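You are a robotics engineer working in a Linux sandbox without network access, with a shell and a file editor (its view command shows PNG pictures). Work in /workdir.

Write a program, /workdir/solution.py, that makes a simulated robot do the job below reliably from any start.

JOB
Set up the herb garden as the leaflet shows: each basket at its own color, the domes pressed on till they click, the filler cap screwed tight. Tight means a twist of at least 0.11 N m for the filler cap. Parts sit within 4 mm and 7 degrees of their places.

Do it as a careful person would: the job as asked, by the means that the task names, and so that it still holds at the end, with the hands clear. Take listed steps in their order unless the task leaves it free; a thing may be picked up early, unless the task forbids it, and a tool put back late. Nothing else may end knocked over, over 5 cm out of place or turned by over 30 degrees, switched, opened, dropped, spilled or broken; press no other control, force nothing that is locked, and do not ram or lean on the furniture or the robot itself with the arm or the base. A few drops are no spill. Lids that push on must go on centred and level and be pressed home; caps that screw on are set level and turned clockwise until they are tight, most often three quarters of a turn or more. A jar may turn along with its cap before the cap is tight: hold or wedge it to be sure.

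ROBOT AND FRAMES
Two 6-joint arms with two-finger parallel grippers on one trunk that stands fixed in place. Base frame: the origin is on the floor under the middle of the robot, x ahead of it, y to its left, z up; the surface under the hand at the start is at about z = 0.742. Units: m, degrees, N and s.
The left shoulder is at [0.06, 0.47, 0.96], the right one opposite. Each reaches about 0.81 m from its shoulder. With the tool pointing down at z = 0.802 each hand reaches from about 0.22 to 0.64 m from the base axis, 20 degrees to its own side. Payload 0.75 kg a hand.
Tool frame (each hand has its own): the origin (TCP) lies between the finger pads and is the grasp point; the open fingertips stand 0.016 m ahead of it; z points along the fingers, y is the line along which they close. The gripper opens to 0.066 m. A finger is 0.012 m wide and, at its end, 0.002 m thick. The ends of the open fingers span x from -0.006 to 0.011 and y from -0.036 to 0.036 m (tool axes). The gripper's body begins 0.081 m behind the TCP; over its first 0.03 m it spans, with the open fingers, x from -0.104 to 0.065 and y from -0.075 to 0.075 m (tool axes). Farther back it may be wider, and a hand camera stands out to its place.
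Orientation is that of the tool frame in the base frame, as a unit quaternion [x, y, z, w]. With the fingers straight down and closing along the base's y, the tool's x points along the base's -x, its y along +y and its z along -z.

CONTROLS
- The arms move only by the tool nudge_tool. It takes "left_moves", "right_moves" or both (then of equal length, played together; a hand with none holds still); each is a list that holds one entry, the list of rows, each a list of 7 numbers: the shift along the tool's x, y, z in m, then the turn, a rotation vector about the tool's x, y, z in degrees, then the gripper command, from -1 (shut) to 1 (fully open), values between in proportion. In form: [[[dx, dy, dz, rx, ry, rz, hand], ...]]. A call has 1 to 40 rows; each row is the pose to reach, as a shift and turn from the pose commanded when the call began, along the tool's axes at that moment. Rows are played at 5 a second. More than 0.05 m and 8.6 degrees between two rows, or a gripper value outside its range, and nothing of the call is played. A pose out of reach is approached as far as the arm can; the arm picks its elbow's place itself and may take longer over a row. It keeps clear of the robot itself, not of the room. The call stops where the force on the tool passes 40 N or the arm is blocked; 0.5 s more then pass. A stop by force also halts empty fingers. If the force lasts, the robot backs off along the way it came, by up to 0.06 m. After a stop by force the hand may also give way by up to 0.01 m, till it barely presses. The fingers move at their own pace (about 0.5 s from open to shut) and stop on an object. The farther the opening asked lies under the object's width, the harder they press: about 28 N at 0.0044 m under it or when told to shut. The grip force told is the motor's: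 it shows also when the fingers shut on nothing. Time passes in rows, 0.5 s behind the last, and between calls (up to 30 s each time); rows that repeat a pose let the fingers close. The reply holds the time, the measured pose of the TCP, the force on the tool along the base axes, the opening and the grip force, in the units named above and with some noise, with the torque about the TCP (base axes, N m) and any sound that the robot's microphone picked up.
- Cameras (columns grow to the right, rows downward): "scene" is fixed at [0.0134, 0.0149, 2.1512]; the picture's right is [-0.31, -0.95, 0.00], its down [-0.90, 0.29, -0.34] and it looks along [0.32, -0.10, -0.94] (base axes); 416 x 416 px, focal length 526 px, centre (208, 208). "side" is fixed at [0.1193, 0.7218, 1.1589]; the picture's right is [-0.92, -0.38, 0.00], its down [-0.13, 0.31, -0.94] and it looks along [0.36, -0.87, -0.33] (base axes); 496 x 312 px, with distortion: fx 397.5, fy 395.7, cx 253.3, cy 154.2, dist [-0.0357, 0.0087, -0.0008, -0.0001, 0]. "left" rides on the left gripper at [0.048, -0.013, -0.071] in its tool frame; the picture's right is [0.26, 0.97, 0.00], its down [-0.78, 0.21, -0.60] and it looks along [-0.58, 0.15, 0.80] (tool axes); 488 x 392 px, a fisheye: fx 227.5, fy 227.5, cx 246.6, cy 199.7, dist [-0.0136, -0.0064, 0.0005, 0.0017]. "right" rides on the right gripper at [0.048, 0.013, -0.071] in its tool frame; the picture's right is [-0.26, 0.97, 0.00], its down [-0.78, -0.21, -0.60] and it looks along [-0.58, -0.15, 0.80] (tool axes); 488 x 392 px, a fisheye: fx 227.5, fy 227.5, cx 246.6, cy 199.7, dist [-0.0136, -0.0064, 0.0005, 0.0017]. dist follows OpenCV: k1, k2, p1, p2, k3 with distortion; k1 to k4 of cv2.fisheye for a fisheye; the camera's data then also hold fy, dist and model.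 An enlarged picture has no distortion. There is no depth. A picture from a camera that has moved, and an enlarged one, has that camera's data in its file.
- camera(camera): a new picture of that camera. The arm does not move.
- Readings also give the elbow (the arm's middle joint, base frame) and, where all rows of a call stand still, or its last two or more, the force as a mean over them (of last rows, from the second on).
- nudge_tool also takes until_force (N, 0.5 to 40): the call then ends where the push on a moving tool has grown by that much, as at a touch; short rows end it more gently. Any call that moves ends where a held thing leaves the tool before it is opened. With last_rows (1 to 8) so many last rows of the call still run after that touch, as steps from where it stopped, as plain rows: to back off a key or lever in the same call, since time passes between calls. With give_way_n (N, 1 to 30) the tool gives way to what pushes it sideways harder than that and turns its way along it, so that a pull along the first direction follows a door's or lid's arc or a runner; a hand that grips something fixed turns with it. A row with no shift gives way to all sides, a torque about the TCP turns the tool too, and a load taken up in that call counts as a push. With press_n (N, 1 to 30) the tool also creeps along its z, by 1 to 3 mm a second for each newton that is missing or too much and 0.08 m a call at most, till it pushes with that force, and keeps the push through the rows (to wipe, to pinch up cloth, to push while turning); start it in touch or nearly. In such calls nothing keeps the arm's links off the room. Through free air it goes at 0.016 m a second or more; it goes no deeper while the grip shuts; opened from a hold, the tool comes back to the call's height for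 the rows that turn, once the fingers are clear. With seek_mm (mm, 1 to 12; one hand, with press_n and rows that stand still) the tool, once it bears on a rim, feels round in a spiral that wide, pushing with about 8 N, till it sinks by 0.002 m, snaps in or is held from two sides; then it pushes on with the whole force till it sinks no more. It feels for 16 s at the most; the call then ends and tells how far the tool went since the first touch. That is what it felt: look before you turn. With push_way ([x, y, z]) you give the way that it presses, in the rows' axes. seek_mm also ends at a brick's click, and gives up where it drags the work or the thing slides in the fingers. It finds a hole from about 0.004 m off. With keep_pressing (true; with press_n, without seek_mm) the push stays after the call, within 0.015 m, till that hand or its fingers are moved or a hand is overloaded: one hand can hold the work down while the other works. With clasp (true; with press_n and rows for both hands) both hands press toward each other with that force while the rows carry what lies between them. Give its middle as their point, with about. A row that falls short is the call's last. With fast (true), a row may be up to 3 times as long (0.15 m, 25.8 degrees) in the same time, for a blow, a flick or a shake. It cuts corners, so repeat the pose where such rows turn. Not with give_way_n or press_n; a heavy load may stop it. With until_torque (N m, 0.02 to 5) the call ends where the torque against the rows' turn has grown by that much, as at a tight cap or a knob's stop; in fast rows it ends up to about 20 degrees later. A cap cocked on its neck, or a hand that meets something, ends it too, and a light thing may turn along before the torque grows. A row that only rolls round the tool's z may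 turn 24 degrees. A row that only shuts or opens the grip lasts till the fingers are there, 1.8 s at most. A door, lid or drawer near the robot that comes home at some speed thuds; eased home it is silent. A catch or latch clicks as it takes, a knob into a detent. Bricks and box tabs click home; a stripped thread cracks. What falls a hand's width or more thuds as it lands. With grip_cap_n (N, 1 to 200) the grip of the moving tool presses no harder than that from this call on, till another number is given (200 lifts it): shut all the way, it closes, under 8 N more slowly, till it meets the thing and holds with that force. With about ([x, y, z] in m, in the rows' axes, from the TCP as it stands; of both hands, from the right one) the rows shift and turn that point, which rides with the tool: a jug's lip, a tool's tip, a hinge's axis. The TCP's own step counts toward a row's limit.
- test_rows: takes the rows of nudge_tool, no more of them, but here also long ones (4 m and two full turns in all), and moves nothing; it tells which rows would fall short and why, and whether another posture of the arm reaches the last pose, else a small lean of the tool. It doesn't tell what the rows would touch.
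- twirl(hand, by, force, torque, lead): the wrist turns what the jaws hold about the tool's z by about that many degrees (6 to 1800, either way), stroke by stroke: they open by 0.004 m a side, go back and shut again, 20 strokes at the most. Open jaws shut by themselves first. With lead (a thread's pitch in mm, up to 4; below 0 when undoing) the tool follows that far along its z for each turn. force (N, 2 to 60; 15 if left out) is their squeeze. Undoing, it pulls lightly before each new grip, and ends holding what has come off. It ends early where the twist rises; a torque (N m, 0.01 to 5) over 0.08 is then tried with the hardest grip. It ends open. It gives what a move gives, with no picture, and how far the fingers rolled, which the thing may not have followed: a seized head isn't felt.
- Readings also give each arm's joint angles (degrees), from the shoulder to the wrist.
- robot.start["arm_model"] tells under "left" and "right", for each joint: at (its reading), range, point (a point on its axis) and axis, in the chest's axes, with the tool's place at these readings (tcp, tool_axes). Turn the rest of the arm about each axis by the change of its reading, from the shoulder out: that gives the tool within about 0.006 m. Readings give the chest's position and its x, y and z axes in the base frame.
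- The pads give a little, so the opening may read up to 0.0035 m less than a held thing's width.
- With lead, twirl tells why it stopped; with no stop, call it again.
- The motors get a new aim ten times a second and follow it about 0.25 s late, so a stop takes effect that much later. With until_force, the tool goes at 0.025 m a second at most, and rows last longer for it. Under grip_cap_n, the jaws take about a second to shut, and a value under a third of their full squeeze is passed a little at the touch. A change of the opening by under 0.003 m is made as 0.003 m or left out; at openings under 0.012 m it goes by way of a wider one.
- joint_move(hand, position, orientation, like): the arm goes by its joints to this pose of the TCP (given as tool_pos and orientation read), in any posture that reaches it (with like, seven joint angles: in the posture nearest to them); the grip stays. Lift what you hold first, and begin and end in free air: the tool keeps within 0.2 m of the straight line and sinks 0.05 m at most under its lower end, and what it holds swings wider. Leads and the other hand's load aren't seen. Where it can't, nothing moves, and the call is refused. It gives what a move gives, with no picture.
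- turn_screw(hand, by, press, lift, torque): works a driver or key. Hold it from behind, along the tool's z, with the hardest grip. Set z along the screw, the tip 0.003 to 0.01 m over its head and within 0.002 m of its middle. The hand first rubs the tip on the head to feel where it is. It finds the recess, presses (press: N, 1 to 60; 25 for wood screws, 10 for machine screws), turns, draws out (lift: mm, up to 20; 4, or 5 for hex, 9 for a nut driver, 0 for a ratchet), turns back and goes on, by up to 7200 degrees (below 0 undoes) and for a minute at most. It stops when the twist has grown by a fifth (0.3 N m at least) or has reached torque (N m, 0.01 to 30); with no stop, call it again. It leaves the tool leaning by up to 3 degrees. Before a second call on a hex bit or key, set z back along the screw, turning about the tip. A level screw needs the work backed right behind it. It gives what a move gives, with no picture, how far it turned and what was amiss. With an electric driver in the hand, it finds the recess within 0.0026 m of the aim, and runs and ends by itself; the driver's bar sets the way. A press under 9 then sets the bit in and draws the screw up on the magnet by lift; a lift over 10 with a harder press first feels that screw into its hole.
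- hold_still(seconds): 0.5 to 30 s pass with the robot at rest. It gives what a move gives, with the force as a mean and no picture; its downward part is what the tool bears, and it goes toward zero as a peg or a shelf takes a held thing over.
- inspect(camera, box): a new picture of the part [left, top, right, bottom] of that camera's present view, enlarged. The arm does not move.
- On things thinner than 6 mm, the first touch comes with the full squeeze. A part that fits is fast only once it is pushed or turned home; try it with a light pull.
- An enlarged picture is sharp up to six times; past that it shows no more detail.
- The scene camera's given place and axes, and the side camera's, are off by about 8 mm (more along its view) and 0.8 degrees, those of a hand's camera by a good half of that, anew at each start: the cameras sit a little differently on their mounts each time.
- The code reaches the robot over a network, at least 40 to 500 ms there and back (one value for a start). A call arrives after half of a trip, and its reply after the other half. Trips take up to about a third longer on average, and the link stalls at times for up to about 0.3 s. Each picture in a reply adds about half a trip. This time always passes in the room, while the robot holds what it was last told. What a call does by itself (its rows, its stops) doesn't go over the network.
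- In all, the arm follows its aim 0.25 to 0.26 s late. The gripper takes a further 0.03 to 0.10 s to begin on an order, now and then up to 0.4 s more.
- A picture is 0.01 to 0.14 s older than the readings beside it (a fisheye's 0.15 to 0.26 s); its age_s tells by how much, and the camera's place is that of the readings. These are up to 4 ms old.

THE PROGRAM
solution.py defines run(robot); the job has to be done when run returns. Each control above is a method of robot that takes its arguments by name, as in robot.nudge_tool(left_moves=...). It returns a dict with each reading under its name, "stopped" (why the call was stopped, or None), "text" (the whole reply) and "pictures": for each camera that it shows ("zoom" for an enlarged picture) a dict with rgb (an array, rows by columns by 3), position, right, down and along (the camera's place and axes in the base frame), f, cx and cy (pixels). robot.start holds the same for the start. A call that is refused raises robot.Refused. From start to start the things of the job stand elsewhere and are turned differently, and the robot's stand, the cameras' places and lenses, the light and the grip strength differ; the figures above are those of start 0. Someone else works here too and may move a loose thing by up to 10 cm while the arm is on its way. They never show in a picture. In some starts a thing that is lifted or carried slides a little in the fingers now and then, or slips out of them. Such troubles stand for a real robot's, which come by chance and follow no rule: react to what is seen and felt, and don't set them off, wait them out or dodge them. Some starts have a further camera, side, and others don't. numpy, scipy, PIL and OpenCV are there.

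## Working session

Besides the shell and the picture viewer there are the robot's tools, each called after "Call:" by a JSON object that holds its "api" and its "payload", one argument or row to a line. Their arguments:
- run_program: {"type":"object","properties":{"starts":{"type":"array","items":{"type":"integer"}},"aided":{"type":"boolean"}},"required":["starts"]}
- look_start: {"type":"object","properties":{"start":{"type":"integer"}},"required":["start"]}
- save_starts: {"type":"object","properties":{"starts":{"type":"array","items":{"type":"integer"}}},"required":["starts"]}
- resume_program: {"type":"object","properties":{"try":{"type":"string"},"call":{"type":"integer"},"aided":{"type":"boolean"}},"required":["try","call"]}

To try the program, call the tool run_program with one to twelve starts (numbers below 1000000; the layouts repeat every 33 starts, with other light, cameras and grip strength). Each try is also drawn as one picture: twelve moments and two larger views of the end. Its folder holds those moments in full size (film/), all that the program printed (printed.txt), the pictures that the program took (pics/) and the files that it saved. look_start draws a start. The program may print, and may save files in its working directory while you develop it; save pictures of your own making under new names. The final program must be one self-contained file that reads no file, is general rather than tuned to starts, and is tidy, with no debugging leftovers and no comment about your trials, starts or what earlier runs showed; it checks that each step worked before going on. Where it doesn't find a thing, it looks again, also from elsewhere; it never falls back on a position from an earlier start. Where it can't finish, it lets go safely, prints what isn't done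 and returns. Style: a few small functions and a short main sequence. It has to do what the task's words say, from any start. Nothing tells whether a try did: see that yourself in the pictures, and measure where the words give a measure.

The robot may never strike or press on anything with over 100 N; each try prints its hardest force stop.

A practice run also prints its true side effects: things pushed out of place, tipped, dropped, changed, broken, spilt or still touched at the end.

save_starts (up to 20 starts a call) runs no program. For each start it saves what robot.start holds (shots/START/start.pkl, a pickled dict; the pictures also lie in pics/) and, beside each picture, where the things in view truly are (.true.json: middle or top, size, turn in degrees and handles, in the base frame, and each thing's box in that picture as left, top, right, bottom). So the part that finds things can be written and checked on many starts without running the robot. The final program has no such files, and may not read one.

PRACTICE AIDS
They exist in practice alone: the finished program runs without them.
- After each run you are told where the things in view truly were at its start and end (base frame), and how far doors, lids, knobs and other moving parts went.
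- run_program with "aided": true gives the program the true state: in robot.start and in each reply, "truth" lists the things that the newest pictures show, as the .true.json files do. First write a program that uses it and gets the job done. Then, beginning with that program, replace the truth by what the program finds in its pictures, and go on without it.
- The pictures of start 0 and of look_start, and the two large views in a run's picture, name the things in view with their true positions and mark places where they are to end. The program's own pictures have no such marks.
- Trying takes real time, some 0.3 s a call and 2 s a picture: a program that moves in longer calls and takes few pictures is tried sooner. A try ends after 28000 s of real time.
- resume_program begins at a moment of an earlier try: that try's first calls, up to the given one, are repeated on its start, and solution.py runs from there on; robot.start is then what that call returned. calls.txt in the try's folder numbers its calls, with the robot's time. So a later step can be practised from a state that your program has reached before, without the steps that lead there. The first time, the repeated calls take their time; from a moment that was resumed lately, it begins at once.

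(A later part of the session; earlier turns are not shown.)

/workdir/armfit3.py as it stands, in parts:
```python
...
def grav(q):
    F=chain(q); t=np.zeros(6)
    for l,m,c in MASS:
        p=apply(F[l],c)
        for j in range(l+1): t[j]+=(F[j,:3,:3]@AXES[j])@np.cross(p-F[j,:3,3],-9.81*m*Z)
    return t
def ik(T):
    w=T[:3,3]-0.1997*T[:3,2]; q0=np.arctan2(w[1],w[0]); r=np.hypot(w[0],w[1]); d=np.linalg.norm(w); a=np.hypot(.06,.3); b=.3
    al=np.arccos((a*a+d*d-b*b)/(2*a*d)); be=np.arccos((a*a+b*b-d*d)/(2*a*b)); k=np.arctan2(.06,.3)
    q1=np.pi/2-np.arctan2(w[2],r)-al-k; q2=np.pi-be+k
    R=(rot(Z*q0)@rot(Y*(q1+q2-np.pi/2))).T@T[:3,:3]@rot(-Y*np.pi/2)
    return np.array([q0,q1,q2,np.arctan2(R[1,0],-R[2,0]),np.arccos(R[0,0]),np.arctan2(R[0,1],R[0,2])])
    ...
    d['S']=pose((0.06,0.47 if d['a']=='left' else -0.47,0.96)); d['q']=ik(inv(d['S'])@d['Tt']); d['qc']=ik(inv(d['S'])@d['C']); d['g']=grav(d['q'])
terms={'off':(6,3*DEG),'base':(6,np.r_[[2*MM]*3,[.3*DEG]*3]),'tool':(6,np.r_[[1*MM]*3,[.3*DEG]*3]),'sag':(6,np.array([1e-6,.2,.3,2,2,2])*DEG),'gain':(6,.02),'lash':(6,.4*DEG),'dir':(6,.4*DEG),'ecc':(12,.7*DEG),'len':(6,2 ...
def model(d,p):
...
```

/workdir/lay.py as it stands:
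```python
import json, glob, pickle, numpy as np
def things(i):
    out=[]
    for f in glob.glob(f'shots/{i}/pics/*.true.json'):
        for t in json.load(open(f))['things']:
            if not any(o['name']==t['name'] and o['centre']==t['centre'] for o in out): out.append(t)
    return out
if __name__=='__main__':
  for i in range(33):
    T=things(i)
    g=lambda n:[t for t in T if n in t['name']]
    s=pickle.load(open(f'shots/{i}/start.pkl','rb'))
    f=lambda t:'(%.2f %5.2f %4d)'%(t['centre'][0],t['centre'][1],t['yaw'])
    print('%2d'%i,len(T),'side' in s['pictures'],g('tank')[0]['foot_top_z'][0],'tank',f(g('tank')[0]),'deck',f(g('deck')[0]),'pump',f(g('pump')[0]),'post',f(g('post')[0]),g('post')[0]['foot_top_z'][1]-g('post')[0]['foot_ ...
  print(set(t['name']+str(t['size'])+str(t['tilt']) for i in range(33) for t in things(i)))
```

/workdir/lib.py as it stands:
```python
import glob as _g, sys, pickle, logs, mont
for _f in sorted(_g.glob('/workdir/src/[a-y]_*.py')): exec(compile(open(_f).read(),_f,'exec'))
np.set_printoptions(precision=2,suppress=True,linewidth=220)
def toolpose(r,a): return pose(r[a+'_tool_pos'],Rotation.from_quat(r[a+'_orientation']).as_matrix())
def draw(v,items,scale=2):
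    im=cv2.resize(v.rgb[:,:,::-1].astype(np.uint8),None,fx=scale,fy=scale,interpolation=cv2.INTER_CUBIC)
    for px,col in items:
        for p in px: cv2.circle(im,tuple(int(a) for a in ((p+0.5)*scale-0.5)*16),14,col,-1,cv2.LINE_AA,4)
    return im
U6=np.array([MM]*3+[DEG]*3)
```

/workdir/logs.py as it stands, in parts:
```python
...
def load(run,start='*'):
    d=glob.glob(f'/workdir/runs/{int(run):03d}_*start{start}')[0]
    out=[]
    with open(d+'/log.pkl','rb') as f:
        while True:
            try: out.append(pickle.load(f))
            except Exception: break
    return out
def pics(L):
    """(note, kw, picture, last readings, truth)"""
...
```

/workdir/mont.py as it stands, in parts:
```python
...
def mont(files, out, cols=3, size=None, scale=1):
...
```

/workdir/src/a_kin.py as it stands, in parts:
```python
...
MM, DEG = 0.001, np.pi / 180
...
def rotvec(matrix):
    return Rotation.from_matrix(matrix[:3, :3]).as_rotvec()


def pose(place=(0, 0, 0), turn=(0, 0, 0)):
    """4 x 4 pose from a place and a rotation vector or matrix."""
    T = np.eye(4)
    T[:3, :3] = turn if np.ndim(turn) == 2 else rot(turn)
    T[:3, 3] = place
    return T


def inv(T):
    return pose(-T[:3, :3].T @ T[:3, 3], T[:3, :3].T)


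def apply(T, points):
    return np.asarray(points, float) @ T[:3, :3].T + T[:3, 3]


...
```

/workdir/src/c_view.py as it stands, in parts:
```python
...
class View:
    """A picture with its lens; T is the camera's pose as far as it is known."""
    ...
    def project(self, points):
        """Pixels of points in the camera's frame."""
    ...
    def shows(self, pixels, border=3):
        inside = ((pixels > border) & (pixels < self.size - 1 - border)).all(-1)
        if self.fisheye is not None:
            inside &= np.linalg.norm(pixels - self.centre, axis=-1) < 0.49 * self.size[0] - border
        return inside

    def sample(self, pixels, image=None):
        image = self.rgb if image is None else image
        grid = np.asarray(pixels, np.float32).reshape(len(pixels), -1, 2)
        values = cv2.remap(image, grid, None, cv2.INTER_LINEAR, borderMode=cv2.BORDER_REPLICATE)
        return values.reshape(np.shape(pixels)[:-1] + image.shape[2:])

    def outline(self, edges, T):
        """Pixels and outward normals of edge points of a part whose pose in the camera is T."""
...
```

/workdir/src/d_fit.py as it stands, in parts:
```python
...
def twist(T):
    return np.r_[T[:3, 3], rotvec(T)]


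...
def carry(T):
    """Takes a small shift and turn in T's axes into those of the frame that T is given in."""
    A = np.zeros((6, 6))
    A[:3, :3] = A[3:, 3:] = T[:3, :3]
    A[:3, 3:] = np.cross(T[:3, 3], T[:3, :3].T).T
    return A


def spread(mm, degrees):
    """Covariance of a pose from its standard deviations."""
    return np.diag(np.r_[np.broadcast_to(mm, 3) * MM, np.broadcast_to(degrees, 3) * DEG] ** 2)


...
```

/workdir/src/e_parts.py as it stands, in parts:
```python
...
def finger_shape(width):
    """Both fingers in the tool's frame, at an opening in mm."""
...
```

```bash
cd /workdir && export OMP_NUM_THREADS=1 OPENBLAS_NUM_THREADS=1; sed -i "s/'tool':(6,np.r_\[\[1\*MM\]/'tool':(6,np.r_[[5*MM]/" armfit3.py; python3 armfit3.py off,tool off,base,tool off,tool,lash off,tool,sag; cat > t.py <<'E'
from lib import *
F,MT=pickle.load(open('fing.pkl','rb')); ims=[]
for st,a in ((0,'left'),(2,'left'),(8,'right'),(5,'left')):
    s=logs.load(6,st)[0][2]; v=View(s['pictures'][a]); M0=inv(toolpose(s,a))@v.T; E=finger_shape(65.9).edges
    f=Fit(v,lambda T:E,inv(M0),carry(M0)@spread(5,0.4)@carry(M0).T)
    print(st,a,twist(inv(M0)@MT[st,a])/U6,twist(inv(M0)@inv(f.T))/U6,f.share,M0[:3,3]/MM, rotvec(M0)/DEG, v.f,v.centre)
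    v.rgb=(v.rgb/255)**.6*255
    ims.append(draw(v,[(v.outline(E,inv(MT[st,a]))[0],(0,0,255)),(f.pixels,(0,255,0))],1.5))
mont.mont(ims,'v/a.png',2)
E
python3 t.py
```

```text
['off', 'tool']
0 l   389 [0.98 1.65 0.77 0.4  0.12 0.26] [-2.2  -0.72  1.54  2.47 -4.6  -3.26] [ 2.55 -0.67 -2.26 -0.44 -0.65 -0.03]
0 r    33 [0.27 0.25 0.29 0.09 0.06 0.1 ] [ 0.37 -0.08  0.13 -0.8  -0.23 -2.86] [-0.22  0.37 -0.21  0.16  0.04 -0.03]
5 l    89 [0.5  0.42 0.21 0.06 0.1  0.08] [ 0.88 -0.21  0.33 -1.85  0.6   0.24] [-1.18  0.95 -0.81  0.32 -0.08  0.  ]
5 r    86 [0.46 0.38 0.41 0.11 0.15 0.09] [ 1.02 -0.18  0.56 -1.85 -1.69  1.91] [ 0.17  0.33 -0.62  0.21 -0.13  0.02]
8 l   120 [0.56 0.56 0.43 0.11 0.19 0.12] [ 1.28  0.1  -0.28 -3.09  0.95  6.34] [ 0.17  0.87 -0.4   0.14 -0.15  0.04]
8 r   112 [0.6  0.91 1.1  0.13 0.09 0.04] [-0.92  0.85 -1.07  0.77  2.2  -2.5 ] [-2.16 -0.03 -2.38 -0.03  0.3  -0.02]
2 l   212 [1.51 0.72 1.34 0.18 0.15 0.11] [-0.37  0.76 -0.93  2.34  2.23 -2.76] [-6.18  5.8  10.69 -0.03  0.15 -0.03]
2 r    55 [0.3  0.24 0.4  0.06 0.16 0.08] [ 0.55 -0.26  0.25 -0.73 -0.67  2.66] [ 0.41  0.45  0.06  0.07 -0.05  0.02]
['off', 'base', 'tool']
0 l    94 [0.31 0.45 0.22 0.1  0.12 0.12] [-1.19  0.84 -0.22  2.53 -4.63 -2.38] [-0.14 -0.45 -0.43  0.04  0.   -0.02]
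0 r    24 [0.23 0.17 0.1  0.08 0.05 0.09] [ 0.23  0.    0.   -0.7  -0.19 -3.01] [-0.34  0.29 -0.07  0.08  0.04 -0.03]
5 l    49 [0.17 0.23 0.24 0.04 0.08 0.08] [ 0.6  -0.2   0.36 -1.82  0.67  0.01] [-0.69  0.05 -1.12  0.13 -0.13  0.  ]
5 r    60 [0.37 0.35 0.44 0.09 0.13 0.07] [ 0.69  0.48  0.17 -1.79 -1.62  1.6 ] [-0.38  0.28 -1.68  0.08  0.05  0.02]
8 l    83 [0.27 0.22 0.31 0.13 0.16 0.08] [ 1.04  0.22 -0.01 -3.29  0.81  6.15] [-0.25  0.1  -1.86  0.16 -0.08  0.04]
8 r    26 [0.25 0.17 0.17 0.07 0.09 0.05] [-0.32 -0.24  0.08  0.85  2.16 -1.94] [-0.47  0.35 -0.88  0.12  0.08 -0.02]
2 l    53 [0.3  0.33 0.43 0.13 0.12 0.07] [-0.68 -0.17 -0.08  2.24  2.29 -2.97] [-5.41  5.12  8.86 -0.24 -0.05 -0.03]
2 r    36 [0.24 0.22 0.18 0.07 0.13 0.05] [ 0.35 -0.09 -0.23 -0.78 -0.57  2.48] [-0.31  0.27 -0.83  0.04 -0.02  0.02]
['off', 'tool', 'lash']
0 l   380 [0.93 1.39 0.81 0.39 0.12 0.29] [-2.2  -0.73  1.67  2.46 -4.99 -3.26] [ 0.   -0.01  0.03  0.17  0.46  0.13]
0 r    32 [0.27 0.23 0.29 0.09 0.06 0.08] [ 0.37 -0.08  0.13 -0.8  -0.24 -2.85] [-0.   -0.    0.    0.03  0.01  0.05]
5 l    88 [0.5  0.42 0.21 0.07 0.1  0.08] [ 0.88 -0.21  0.32 -1.84  0.4   0.24] [-0.   -0.    0.01  0.01  0.21  0.08]
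5 r    84 [0.44 0.38 0.42 0.11 0.15 0.07] [ 1.03 -0.17  0.56 -1.86 -1.73  1.92] [-0.   -0.    0.01  0.04  0.06 -0.31]
8 l   113 [0.59 0.43 0.43 0.06 0.17 0.11] [ 1.27  0.08 -0.24 -3.08  0.76  6.32] [ 0.    0.   -0.   -0.05  0.19  0.11]
8 r   110 [0.65 0.94 1.06 0.13 0.09 0.02] [-0.92  0.85 -1.11  0.8   2.04 -2.5 ] [-0.    0.01 -0.02 -0.08  0.12  0.02]
2 l   206 [1.4  0.68 1.13 0.21 0.14 0.09] [-0.36  0.71 -0.97  2.33  2.29 -2.77] [-0.    0.01 -0.02 -0.16 -0.1   0.13]
2 r    55 [0.33 0.23 0.36 0.06 0.16 0.07] [ 0.55 -0.25  0.25 -0.73 -0.66  2.65] [ 0.   -0.    0.    0.03 -0.   -0.02]
['off', 'tool', 'sag']
0 l   367 [1.13 1.52 1.22 0.42 0.14 0.26] [-2.27 -1.39  1.37  2.55 -4.55 -3.36] [-0.    0.06  0.1   0.1  -0.27  0.22]
0 r    31 [0.28 0.22 0.23 0.09 0.05 0.09] [ 0.37 -0.2   0.04 -0.8  -0.23 -2.85] [-0.    0.02  0.03  0.18  0.06  0.07]
5 l    85 [0.43 0.41 0.23 0.07 0.1  0.08] [ 0.89 -0.13  0.04 -1.83  0.59  0.25] [-0.   -0.01  0.08  0.3   0.25  0.29]
5 r    83 [0.51 0.39 0.37 0.11 0.14 0.08] [ 1.02 -0.26  0.41 -1.85 -1.69  1.93] [-0.    0.01  0.04 -0.27 -0.16 -0.55]
8 l   108 [0.62 0.38 0.48 0.08 0.19 0.09] [ 1.28  0.13 -0.93 -3.09  0.77  6.33] [-0.   -0.01  0.21 -0.31  0.75  0.15]
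8 r    92 [0.37 0.89 0.56 0.14 0.06 0.05] [-0.89  1.72 -1.36  0.78  2.19 -2.46] [ 0.   -0.1   0.05 -0.34  0.08  0.17]
2 l   128 [0.64 0.86 0.58 0.2  0.18 0.08] [-0.29  1.57 -0.83  2.18  2.28 -2.53] [ 0.   -0.09 -0.08  0.16  0.37  0.09]
2 r    50 [0.29 0.25 0.23 0.08 0.15 0.04] [ 0.55 -0.46  0.17 -0.75 -0.7   2.67] [-0.    0.02  0.03  0.38  0.27 -0.2 ]
0 left [-1.27  3.49 -4.93 -0.44  0.1   0.02] [-1.28  3.74 -5.19 -0.41  0.09  0.01] 0.98475534 [ 49.25 -13.06 -70.73] [-31.04 -24.1   72.36] [227.5 227.5] [246.1 199.2]
2 left [-0.4  -3.35  0.08 -0.12 -0.16  0.4 ] [ 2.49 -4.39 12.58 -0.16  0.26  0.24] 0.9886662 [ 49.05 -13.31 -70.4 ] [-31.12 -23.9   72.42] [227.5 227.5] [246.1 199.2]
8 right [ 3.35 -2.2   6.71  0.01  0.3  -0.03] [ 3.43 -2.11  6.58 -0.05  0.26 -0.02] 0.99242425 [ 47.47  10.98 -71.69] [-25.54 -33.38 100.83] [227.5 227.5] [246.1 199.2]
5 left [ 1.38  0.04 -4.74 -0.19  0.11 -0.14] [ 1.42  0.12 -4.91 -0.24  0.07 -0.15] 1.0 [ 49.01 -13.19 -70.64] [-31.23 -23.82  72.38] [227.5 227.5] [246.1 199.2]
```

View /workdir/v/a.png

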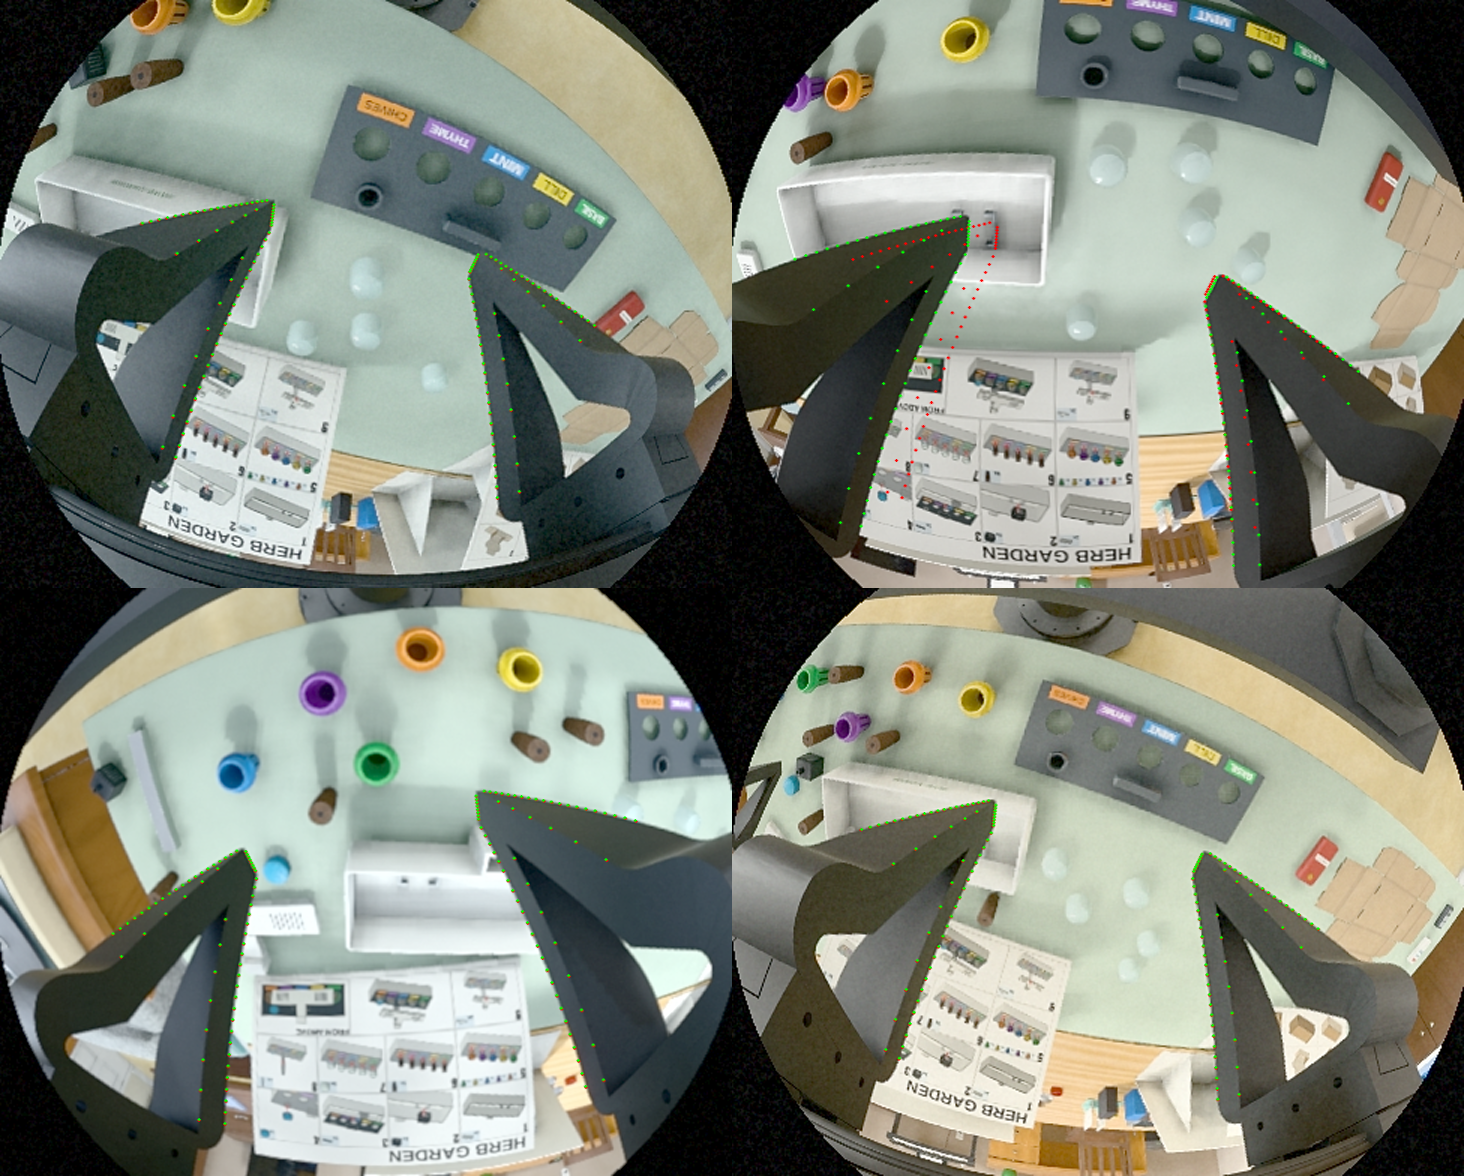

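```bash
cd /workdir && export OMP_NUM_THREADS=1 OPENBLAS_NUM_THREADS=1; sed -i '1i import os; os.environ["OPENBLAS_NUM_THREADS"]="1"; os.environ["OMP_NUM_THREADS"]="1"' lib.py; cat > t.py <<'E'
from lib import *
F,MT=pickle.load(open('fing.pkl','rb')); e=[]
for st in range(33):
  s=pickle.load(open(f'shots/{st}/start.pkl','rb'))
  for a in ('left','right'):
    v=View(s['pictures'][a]); M0=inv(toolpose(s,a))@v.T; E=finger_shape(65.9).edges
    f=Fit(v,lambda T:E,inv(M0),carry(M0)@spread((3,3,5),0.4)@carry(M0).T); MT[st,a]=inv(f.T); e.append(np.r_[twist(inv(M0)@inv(f.T))/U6,f.share])
e=np.array(e); print(e[::2].mean(0),e[1::2].mean(0),e.std(0),abs(e).max(0),np.sort(e[:,6])[:8])
pickle.dump((F,MT),open('fing.pkl','wb'))
O=pickle.load(open('armfit.pkl','rb'))
for d in O: d['M']=MT[d['st'],d['a']]
pickle.dump(O,open('armfit.pkl','wb'))
E
python3 t.py; cat >> armfit3.py <<'E'
        if len(names)==2 and k=='base':
            s0=pickle.load(open(f'shots/{st}/start.pkl','rb')); S=D[0]['S']; sg=np.sign(S[1,3]); o=[]
            for T in (toolpose(s0,a),pose((0.35,0.2*sg,0.95),Y*np.pi),pose((0.42,0.15*sg,0.8),Y*np.pi),pose((0.42,0.3*sg,0.8),Y*np.pi)):
                o.append((model(dict(q=ik(inv(S)@T),S=S),p)-T)[:3,3]/MM)
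            print('      err',*o)
E
python3 armfit3.py off,base off,base,tool off,base,lash off,base,sag off,base,dir
```

```text
[-0.07  1.27 -0.91 -0.13  0.02  0.1   0.99] [ 1.63 -1.48  0.61 -0.01  0.08  0.03  0.98] [2.4  3.2  6.36 0.18 0.17 0.2  0.01] [ 5.31  6.52 17.19  0.55  0.41  0.5   1.  ] [0.95 0.95 0.95 0.95 0.96 0.96 0.96 0.97]
['off', 'base']
0 l    97 [0.29 0.49 0.29 0.09 0.11 0.12] [-1.21  0.84 -0.19  2.55 -4.63 -2.41] [-14.99   1.77  -0.01  -0.36  -0.39  -0.01]
      err [ -6.87 -13.34  -1.29] [ -2.82 -10.41  -0.41] [ -4.93 -11.91  -1.02] [-1.32 -8.36 -0.89]
0 r    41 [0.27 0.18 0.21 0.12 0.12 0.07] [ 0.17 -0.47  0.06 -0.69 -0.16 -3.15] [-1.01  1.46  1.   -0.44  0.34  0.  ]
      err [0.08 0.92 0.22] [-0.07  0.78  0.13] [-0.47  0.76  0.06] [-0.44  0.33  0.56]
5 l    56 [0.34 0.23 0.3  0.09 0.11 0.08] [ 0.56 -0.08  0.35 -1.83  0.61 -0.01] [ 3.49  2.    0.19 -0.32  0.03  0.01]
      err [-0.47  3.6   0.59] [-0.81  2.96  0.45] [-0.05  3.29  0.99] [-0.81  2.26  0.24]
5 r    66 [0.43 0.28 0.43 0.09 0.16 0.05] [ 0.69  0.33  0.32 -1.8  -1.69  1.6 ] [-3.36  1.   -0.04  0.22 -0.35  0.01]
      err [-0.24  4.53 -1.15] [ 0.47  3.22 -0.93] [-0.64  4.2  -0.63] [-0.1   3.26 -0.55]
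8 l    90 [0.21 0.25 0.34 0.15 0.18 0.09] [ 1.03  0.31 -0.03 -3.3   0.75  6.22] [ 2.12  2.55  0.09 -0.12 -0.39  0.01]
      err [-3.29  1.21  0.83] [-2.06  1.33  0.91] [0.24 3.49 0.95] [-0.05  2.41  1.02]
8 r    34 [0.34 0.24 0.13 0.08 0.08 0.03] [-0.37 -0.51  0.13  0.83  2.18 -1.99] [ 8.02  0.69  1.55 -0.48  0.3  -0.  ]
      err [ 3.72 -6.02  0.78] [ 1.79 -4.78  0.88] [ 2.34 -5.73  0.95] [ 0.92 -4.    1.51]
2 l    66 [0.41 0.31 0.34 0.13 0.13 0.07] [-0.81  0.01 -0.11  2.22  2.23 -2.73] [ 6.6  -0.52 -0.87  0.06  0.07 -0.01]
      err [ 3.31  6.06 -0.63] [ 2.64  5.71 -0.73] [ 1.08  4.2  -0.96] [ 0.23  2.79 -0.9 ]
2 r    38 [0.27 0.21 0.2  0.06 0.14 0.06] [ 0.33 -0.29 -0.11 -0.79 -0.61  2.46] [-2.98  0.18  0.74 -0.25  0.28  0.  ]
      err [-1.2   2.17  0.69] [-0.81  1.85  0.72] [-1.38  2.34  0.52] [-0.52  1.44  0.68]
['off', 'base', 'tool']
0 l    94 [0.31 0.45 0.22 0.1  0.12 0.12] [-1.19  0.84 -0.22  2.53 -4.63 -2.37] [-0.11 -0.43 -0.12  0.01  0.   -0.02]
0 r    24 [0.23 0.17 0.1  0.08 0.05 0.09] [ 0.23 -0.01  0.   -0.7  -0.19 -3.06] [-0.22  0.27  0.03  0.04  0.22 -0.03]
5 l    49 [0.17 0.23 0.24 0.04 0.08 0.08] [ 0.6  -0.2   0.36 -1.82  0.67  0.  ] [-0.65  0.06 -0.89  0.11 -0.07  0.  ]
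5 r    60 [0.36 0.35 0.44 0.09 0.13 0.07] [ 0.69  0.49  0.17 -1.79 -1.62  1.56] [-0.34  0.28 -1.48  0.03  0.04  0.02]
8 l    82 [0.27 0.22 0.31 0.13 0.16 0.08] [ 1.04  0.21 -0.01 -3.29  0.81  6.16] [-0.21  0.14 -1.58  0.12 -0.03  0.04]
8 r    26 [0.25 0.17 0.17 0.07 0.09 0.05] [-0.32 -0.24  0.08  0.85  2.16 -1.95] [-0.41  0.34 -0.65  0.11  0.12 -0.02]
2 l    51 [0.34 0.31 0.42 0.13 0.11 0.07] [-0.68 -0.18 -0.07  2.24  2.29 -2.59] [ 0.16  0.04 -1.73  0.01 -0.1  -0.02]
2 r    36 [0.24 0.22 0.18 0.07 0.13 0.05] [ 0.35 -0.1  -0.22 -0.78 -0.57  2.46] [-0.21  0.25 -0.7   0.    0.1   0.02]
['off', 'base', 'lash']
0 l    96 [0.28 0.49 0.3  0.08 0.11 0.13] [-1.2   0.89 -0.2   2.56 -4.57 -2.41] [ 0.    0.02 -0.    0.02 -0.07  0.11]
0 r    39 [0.27 0.14 0.18 0.11 0.1  0.07] [ 0.18 -0.35  0.1  -0.71 -0.19 -3.13] [ 0.   -0.01  0.    0.04  0.03  0.01]
5 l    54 [0.36 0.23 0.29 0.07 0.11 0.08] [ 0.57 -0.14  0.34 -1.85  0.47 -0.01] [-0.   -0.    0.01 -0.04  0.14  0.06]
5 r    66 [0.43 0.27 0.43 0.09 0.16 0.05] [ 0.7   0.37  0.33 -1.8  -1.68  1.6 ] [-0.    0.01  0.01  0.02 -0.01 -0.14]
8 l    89 [0.18 0.29 0.34 0.13 0.17 0.08] [ 1.03  0.29 -0.04 -3.29  0.73  6.21] [-0.    0.01 -0.   -0.02  0.03  0.17]
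8 r    34 [0.32 0.27 0.14 0.08 0.08 0.03] [-0.36 -0.43  0.14  0.82  2.11 -1.99] [ 0.   -0.01  0.    0.02  0.07 -0.12]
2 l    64 [0.3  0.28 0.32 0.12 0.12 0.08] [-0.79  0.16 -0.11  2.27  2.16 -2.73] [ 0.    0.   -0.    0.02  0.08  0.03]
2 r    38 [0.28 0.22 0.2  0.06 0.14 0.05] [ 0.33 -0.24 -0.11 -0.79 -0.62  2.46] [ 0.   -0.   -0.    0.02  0.   -0.06]
['off', 'base', 'sag']
0 l    95 [0.3  0.51 0.33 0.08 0.11 0.13] [-1.23  0.82 -0.36  2.58 -4.59 -2.44] [ 0.    0.01  0.07  0.18 -0.16  0.19]
0 r    39 [0.27 0.17 0.18 0.1  0.11 0.06] [ 0.17 -0.29  0.02 -0.7  -0.18 -3.14] [ 0.   -0.01  0.02  0.25  0.15  0.01]
5 l    47 [0.33 0.28 0.31 0.08 0.1  0.08] [ 0.52 -0.58  0.71 -1.83  0.61 -0.05] [ 0.    0.04 -0.07 -0.22  0.27  0.11]
5 r    66 [0.43 0.3  0.38 0.09 0.16 0.04] [ 0.69  0.49  0.26 -1.8  -1.7   1.59] [ 0.   -0.01  0.01  0.06 -0.02 -0.31]
8 l    85 [0.31 0.31 0.31 0.13 0.12 0.09] [ 1.01  0.1   0.02 -3.23  0.71  6.17] [-0.    0.02  0.   -0.08  0.47  0.27]
8 r    32 [0.31 0.31 0.1  0.08 0.07 0.03] [-0.35 -0.11  0.17  0.8   2.17 -1.98] [-0.   -0.02 -0.03  0.22  0.08 -0.29]
2 l    62 [0.34 0.32 0.3  0.15 0.16 0.07] [-0.75  0.37 -0.09  2.21  2.21 -2.66] [-0.   -0.01 -0.04  0.17  0.35  0.2 ]
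2 r    36 [0.26 0.27 0.18 0.06 0.13 0.05] [ 0.32 -0.1   0.06 -0.78 -0.63  2.45] [ 0.   -0.   -0.08  0.16  0.39 -0.15]
['off', 'base', 'dir']
0 l    95 [0.25 0.5  0.28 0.11 0.11 0.14] [-1.19  0.85 -0.23  2.57 -4.64 -2.4 ] [-0.01  0.01  0.02 -0.02  0.02  0.03]
0 r    39 [0.32 0.15 0.17 0.13 0.11 0.08] [ 0.16 -0.39  0.06 -0.69 -0.17 -3.15] [-0.01 -0.01 -0.01 -0.03 -0.02 -0.03]
5 l    51 [0.36 0.31 0.19 0.07 0.11 0.06] [ 0.57 -0.18  0.36 -1.83  0.6  -0.01] [ 0.01 -0.01 -0.02  0.06 -0.03  0.09]
5 r    65 [0.47 0.29 0.38 0.09 0.15 0.05] [ 0.69  0.24  0.3  -1.81 -1.67  1.61] [0.01 0.02 0.03 0.04 0.02 0.01]
8 l    87 [0.3  0.3  0.35 0.13 0.13 0.08] [ 1.02  0.29  0.02 -3.32  0.72  6.22] [ 0.01  0.   -0.01  0.01  0.04  0.02]
8 r    32 [0.31 0.28 0.11 0.07 0.08 0.04] [-0.38 -0.31  0.11  0.82  2.16 -1.99] [-0.01 -0.01  0.   -0.02  0.01  0.03]
2 l    63 [0.38 0.32 0.31 0.13 0.1  0.07] [-0.81 -0.   -0.13  2.19  2.25 -2.72] [0.01 0.02 0.04 0.01 0.05 0.  ]
2 r    37 [0.23 0.17 0.18 0.06 0.14 0.07] [ 0.32 -0.23 -0.15 -0.78 -0.62  2.46] [-0.01 -0.    0.   -0.01 -0.01  0.02]
```

```bash
cd /workdir
cat > t.py <<'E'
from lib import *
import itertools
P=logs.pics(logs.load(6,0)); ims=[]
B=[(-25,25,-75,75,-105,-81),(38,65,2,24,-90,-68),(-104,-50,-24,24,-150,-95),(-32,32,-40,40,-200,-105)]
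for n,kw,p,r,t in P:
    if n=='gripper' and kw['arm']=='right':
        v=View(p); v.rgb=(v.rgb/255)**.5*255; G,OB,C=pickle.load(open('geo1.pkl','rb'))
        T=inv(v.T)@toolpose(r,'right')@pose(turn=Z*-3.3*DEG); it=[]
        for b in B:
            c=np.array(list(itertools.product(b[:2],b[2:4],b[4:])),float)
            it+=[(v.project(apply(T,np.linspace(a,d,14)*MM)),(0,0,255)) for a in c for d in c if (a!=d).sum()==1]
        it.append((v.project(apply(T,finger_shape(65.9).edges[:,:3])),(0,255,0)))
        ims.append(draw(v,it,1.2))
mont.mont([ims[i] for i in (1,3,5,7,4,6)],'v/a.png',3)
E
python3 t.py
```

```text
(no output)
```

View /workdir/v/a.png

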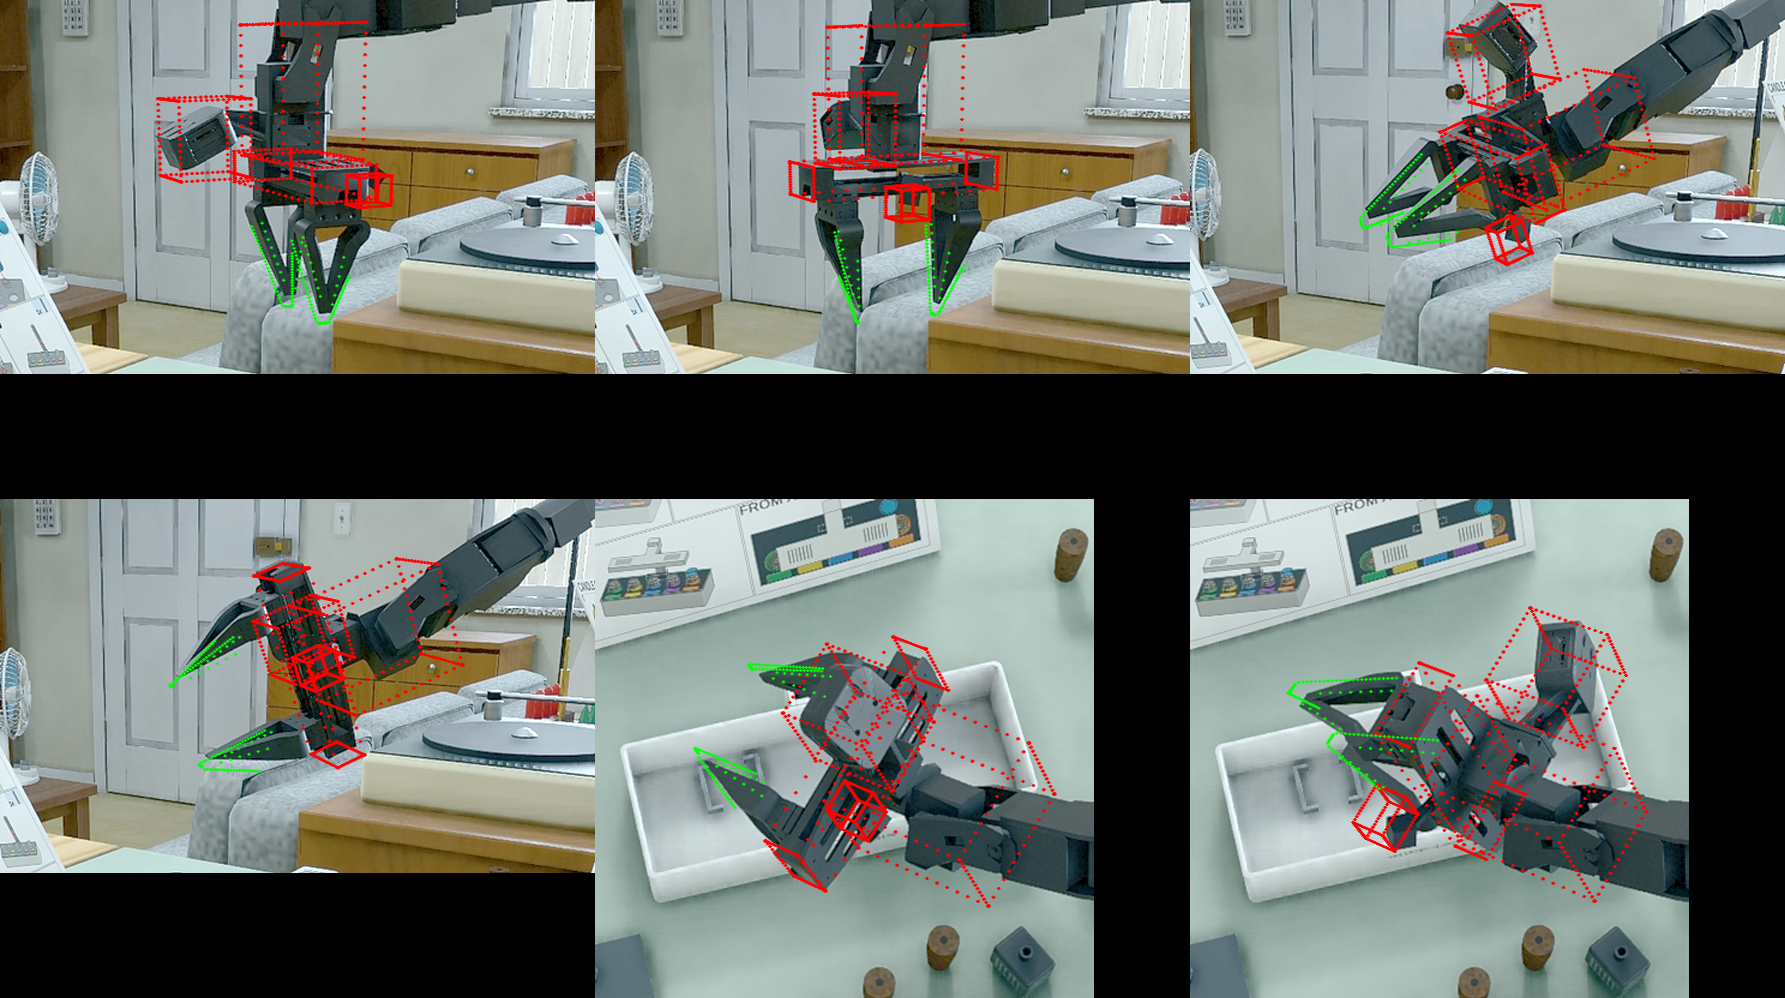

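```bash
cd /workdir && cat > t.py <<'E'
from lib import *
import lay
ims=[]
for st in (1,4,9,10,14,16,18,24,28,32,11,26):
    s=pickle.load(open(f'shots/{st}/start.pkl','rb')); v=View(s['pictures']['scene']); z=lay.things(st)[0]['foot_top_z'][0]
    x,y=np.meshgrid(np.arange(1.05,0.1,-.003),np.arange(.7,-.8,-.003),indexing='ij'); px=v.project(apply(inv(v.T),np.dstack([x,y,0*x+z])))
    im=v.sample(px)*v.shows(px)[...,None]; m=(x>.25)&(x<.7)&(abs(y)<.5)&(im[...,1]>im[...,0]*1.05)&(im[...,1]>70); t=np.median(im[m],0); print(st,t,v.T[:3,3],v.f[0])
    im=np.clip(im/t*(130,160,140),0,255).astype(np.uint8)[:,:,::-1].copy()
    for a in (.2,.4,.6,.8): im[int((1.05-a)/.003),::6]=(0,0,255)
    for a in (-.6,-.3,0,.3,.6): im[::6,int((.7-a)/.003)]=(0,0,255)
    ims.append(im)
mont.mont(ims,'v/a.png',3)
E
python3 t.py
```

```text
1 [124.6  143.53 123.89] [ 0.6  -0.04  1.8 ] 381.3
4 [133.89 158.88 152.25] [0.25 0.02 1.82] 379.8
9 [ 97.55 106.    91.51] [ 0.21 -0.03  1.83] 365.2
10 [149.37 171.48 159.59] [0.02 0.04 2.14] 571.5
14 [119.62 143.72 137.12] [0.05 0.17 2.12] 571.5
16 [158.08 184.12 168.06] [ 0.28 -0.29  2.2 ] 532.3
18 [146.05 168.25 153.8 ] [0.51 0.01 1.88] 378.9
24 [140.53 160.9  142.48] [0.15 0.04 1.85] 394.1
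28 [146.56 165.69 153.29] [-0.02  0.02  2.1 ] 535.0
32 [175.59 196.26 178.3 ] [0.02 0.09 2.2 ] 512.9
11 [167.21 191.77 174.03] [0.6  0.05 1.84] 370.5
26 [140.65 165.26 159.48] [ 0.69 -0.23  1.8 ] 395.9
```

View /workdir/v/a.png

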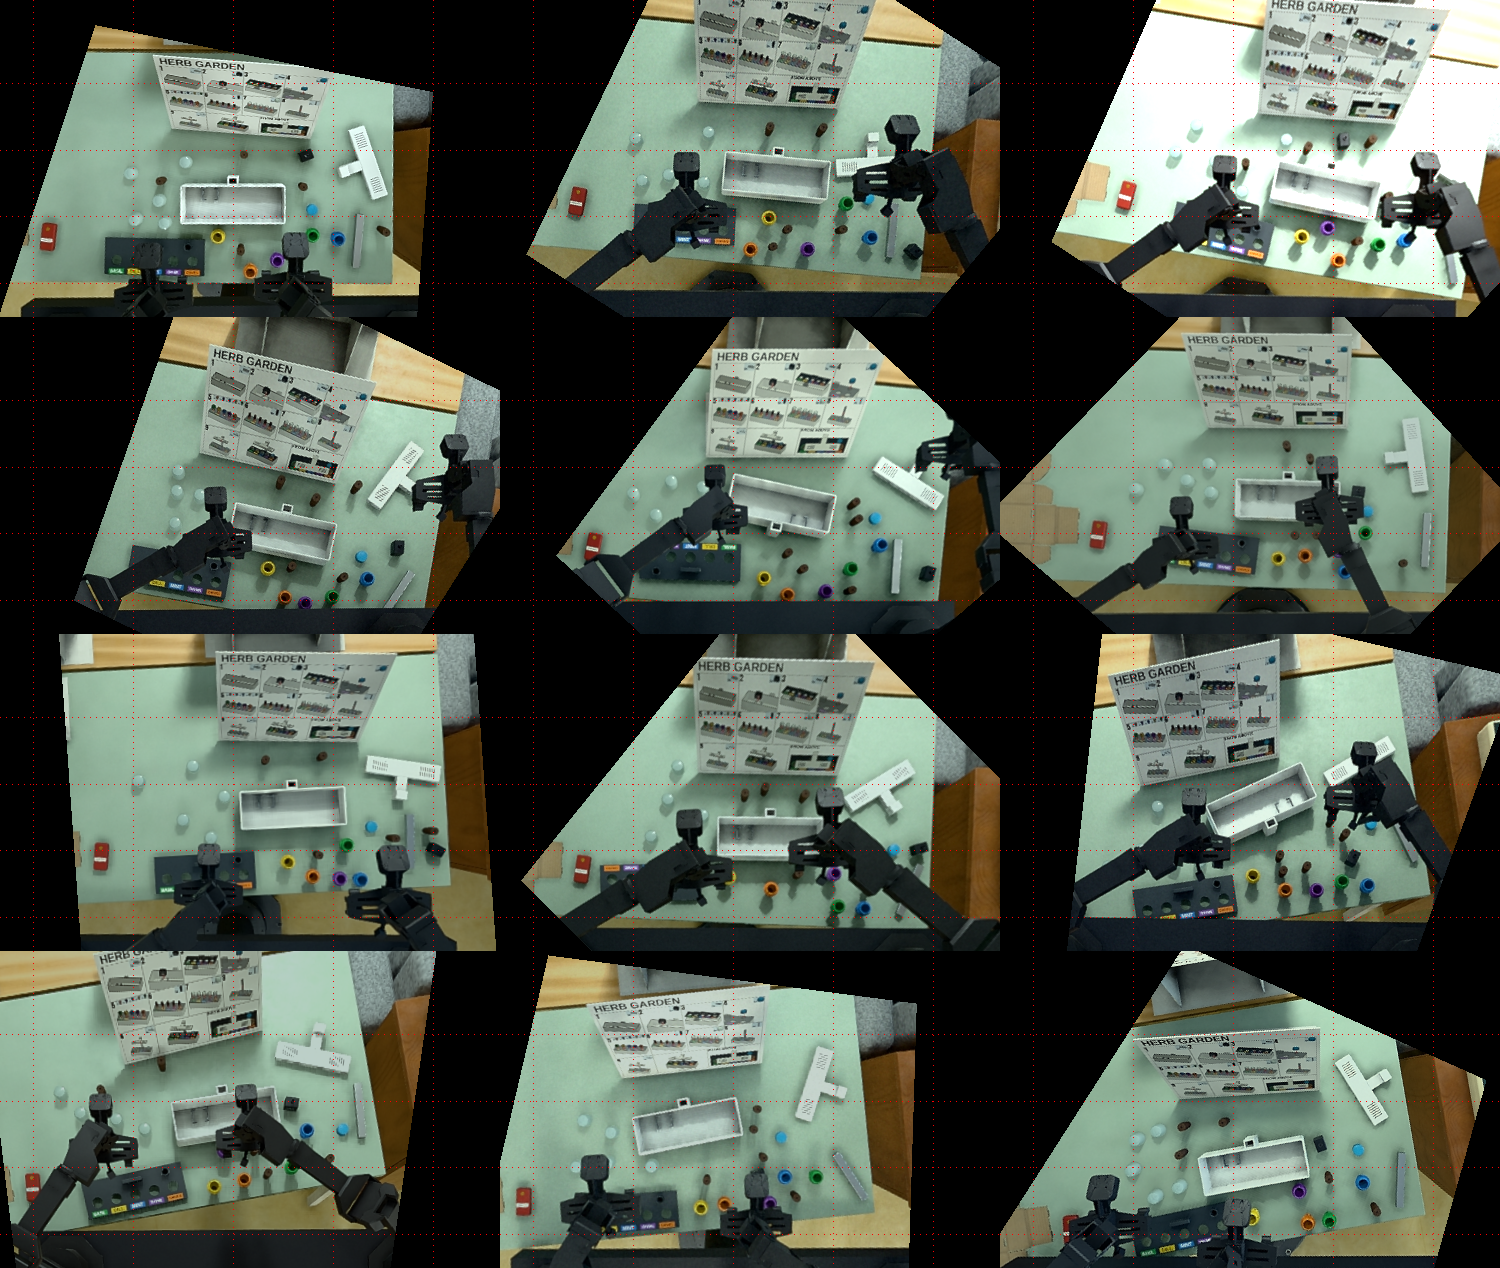

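```bash
cd /workdir && cat > t.py <<'E'
import sys; sys.argv=['x']
exec(open('armfit3.py').read())
# home pose
PS=[]
for st in (0,5,8,2):
    for a in ('left','right'):
        D=[d for d in O if d['st']==st and d['a']==a]
        un=lambda x:dict(off=x[:6]*[1,.5,.5,3,3,3]*DEG,base=np.r_[x[6:9]*10*MM,x[9:12]*.1*DEG],tool=x[12:]*U6*[.3,.3,1,.1,.1,.1])
        res=lambda x:np.array([twist(inv(model(d,un(x)))@d['cam']@inv(d['M']))/U6 for d in D])
        s=least_squares(lambda x:np.r_[(res(x)/[.4,.4,.4,.1,.1,.1]).ravel(),x],np.zeros(18),loss='soft_l1',f_scale=2); p=un(s.x); PS.append((p,D[0]['S']))
        print(st,a[0],round(s.cost),p['off']/DEG,p['base']/U6,p['tool']/U6)
def err(x):
    o=[]
    for p,S in PS:
        T=pose((x[0],x[1]*np.sign(S[1,3]),x[2]),Y*(np.pi-x[3])); q=ik(inv(S)@T); o.append((model(dict(q=q,S=S),p)-T)[:3,3]/MM)
    return np.array(o)
s=least_squares(lambda x:err(x).ravel(),[.4,.4,.9,0]); print(s.x,err(s.x).T)
# lag
R=[]
for st in (0,5,8,2):
    C={}; 
    for n,kw,r in logs.load(6,st)[1:]:
        if n=='joint_move': C[kw['hand']]=pose(kw['position'],Rotation.from_quat(kw['orientation']).as_matrix())
        if n=='nudge_tool':
            a=list(kw)[0][:-6]; S=pose((0.06,0.47 if a=='left' else -0.47,0.96)); q0=ik(inv(S)@C[a]); row=np.array(kw[a+'_moves'][0][-1]); C[a]=C[a]@pose(row[:3],row[3:6]*DEG); qc=ik(inv(S)@C[a]); q=ik(inv(S)@toolpose(r,a))
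            R.append((qc-q,qc-q0,grav(q)))
R=np.array(R)
for j in range(6):
    m=abs(R[:,1,j])>3*DEG; d=np.sign(R[m,1,j]); g=R[m,2,j]; A=np.column_stack([1+0*d,-g,d,d*abs(g)]); x=np.linalg.lstsq(A,R[m,0,j]/DEG,rcond=1e-6)[0]
    print(j,x.round(3).tolist(),np.std(A@x-R[m,0,j]/DEG).round(3),g.min().round(2),g.max().round(2))
E
python3 t.py
```

```text
0 l 88 [-1.15  0.52 -0.24  2.56 -4.6  -2.35] [-15.35   1.75  -0.08  -0.08  -0.17  -0.01] [-0.15 -0.31 -0.13  0.02 -0.03 -0.  ]
0 r 27 [ 0.21  0.    0.   -0.71 -0.2  -3.1 ] [-1.26  0.71  0.48 -0.12 -0.05  0.  ] [-0.17  0.18  0.14  0.04  0.2  -0.  ]
5 l 51 [ 0.58 -0.24  0.37 -1.85  0.67 -0.01] [ 3.38  1.77 -0.42 -0.15  0.07  0.01] [-0.38  0.02 -0.6   0.1  -0.05 -0.  ]
5 r 63 [ 0.63  0.12  0.18 -1.82 -1.6   1.52] [-3.78  1.13 -1.56  0.05 -0.15  0.01] [-0.25  0.12 -1.33  0.01 -0.02  0.  ]
8 l 87 [ 1.02  0.13 -0.01 -3.27  0.82  6.19] [ 2.36  2.21 -1.21  0.01 -0.3   0.01] [-0.11  0.11 -1.2   0.1  -0.05  0.  ]
8 r 24 [-0.28 -0.08  0.1   0.84  2.15 -1.93] [ 8.62 -0.41  0.39 -0.07  0.01 -0.  ] [-0.21  0.23 -0.43  0.11  0.12 -0.  ]
2 l 50 [-0.7  -0.04 -0.06  2.22  2.26 -2.64] [ 6.38 -1.62 -2.23  0.06  0.11 -0.01] [ 0.14  0.01 -1.61  0.01 -0.04 -0.  ]
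2 r 36 [ 0.33  0.01 -0.21 -0.78 -0.59  2.46] [-3.19 -0.2  -0.45 -0.02  0.07  0.  ] [-0.13  0.14 -0.53 -0.    0.11  0.  ]
[ 0.19  0.46  0.79 -0.01] [[ 1.81 -0.24 -1.06  0.63  0.29  0.71 -1.09  0.53]
 [ 0.33  0.12  0.29  0.78  0.25 -0.09  0.57 -0.21]
 [ 0.28  0.43 -0.08 -0.47  0.47  0.94 -0.42  0.33]]
0 [-0.028, 0.0, 0.146, 0.0] 0.141 0.0 0.0
1 [-0.142, 0.135, 0.205, 0.085] 0.149 1.71 9.47
2 [-0.288, 0.056, 0.68, -0.07] 0.259 2.07 4.09
3 [-0.007, 0.556, 0.152, 0.244] 0.386 -0.49 0.46
4 [0.012, 0.242, 0.212, -0.033] 0.22 -0.61 0.55
5 [-0.001, -4.683, 0.143, 11.924] 0.45 -0.04 0.06
```

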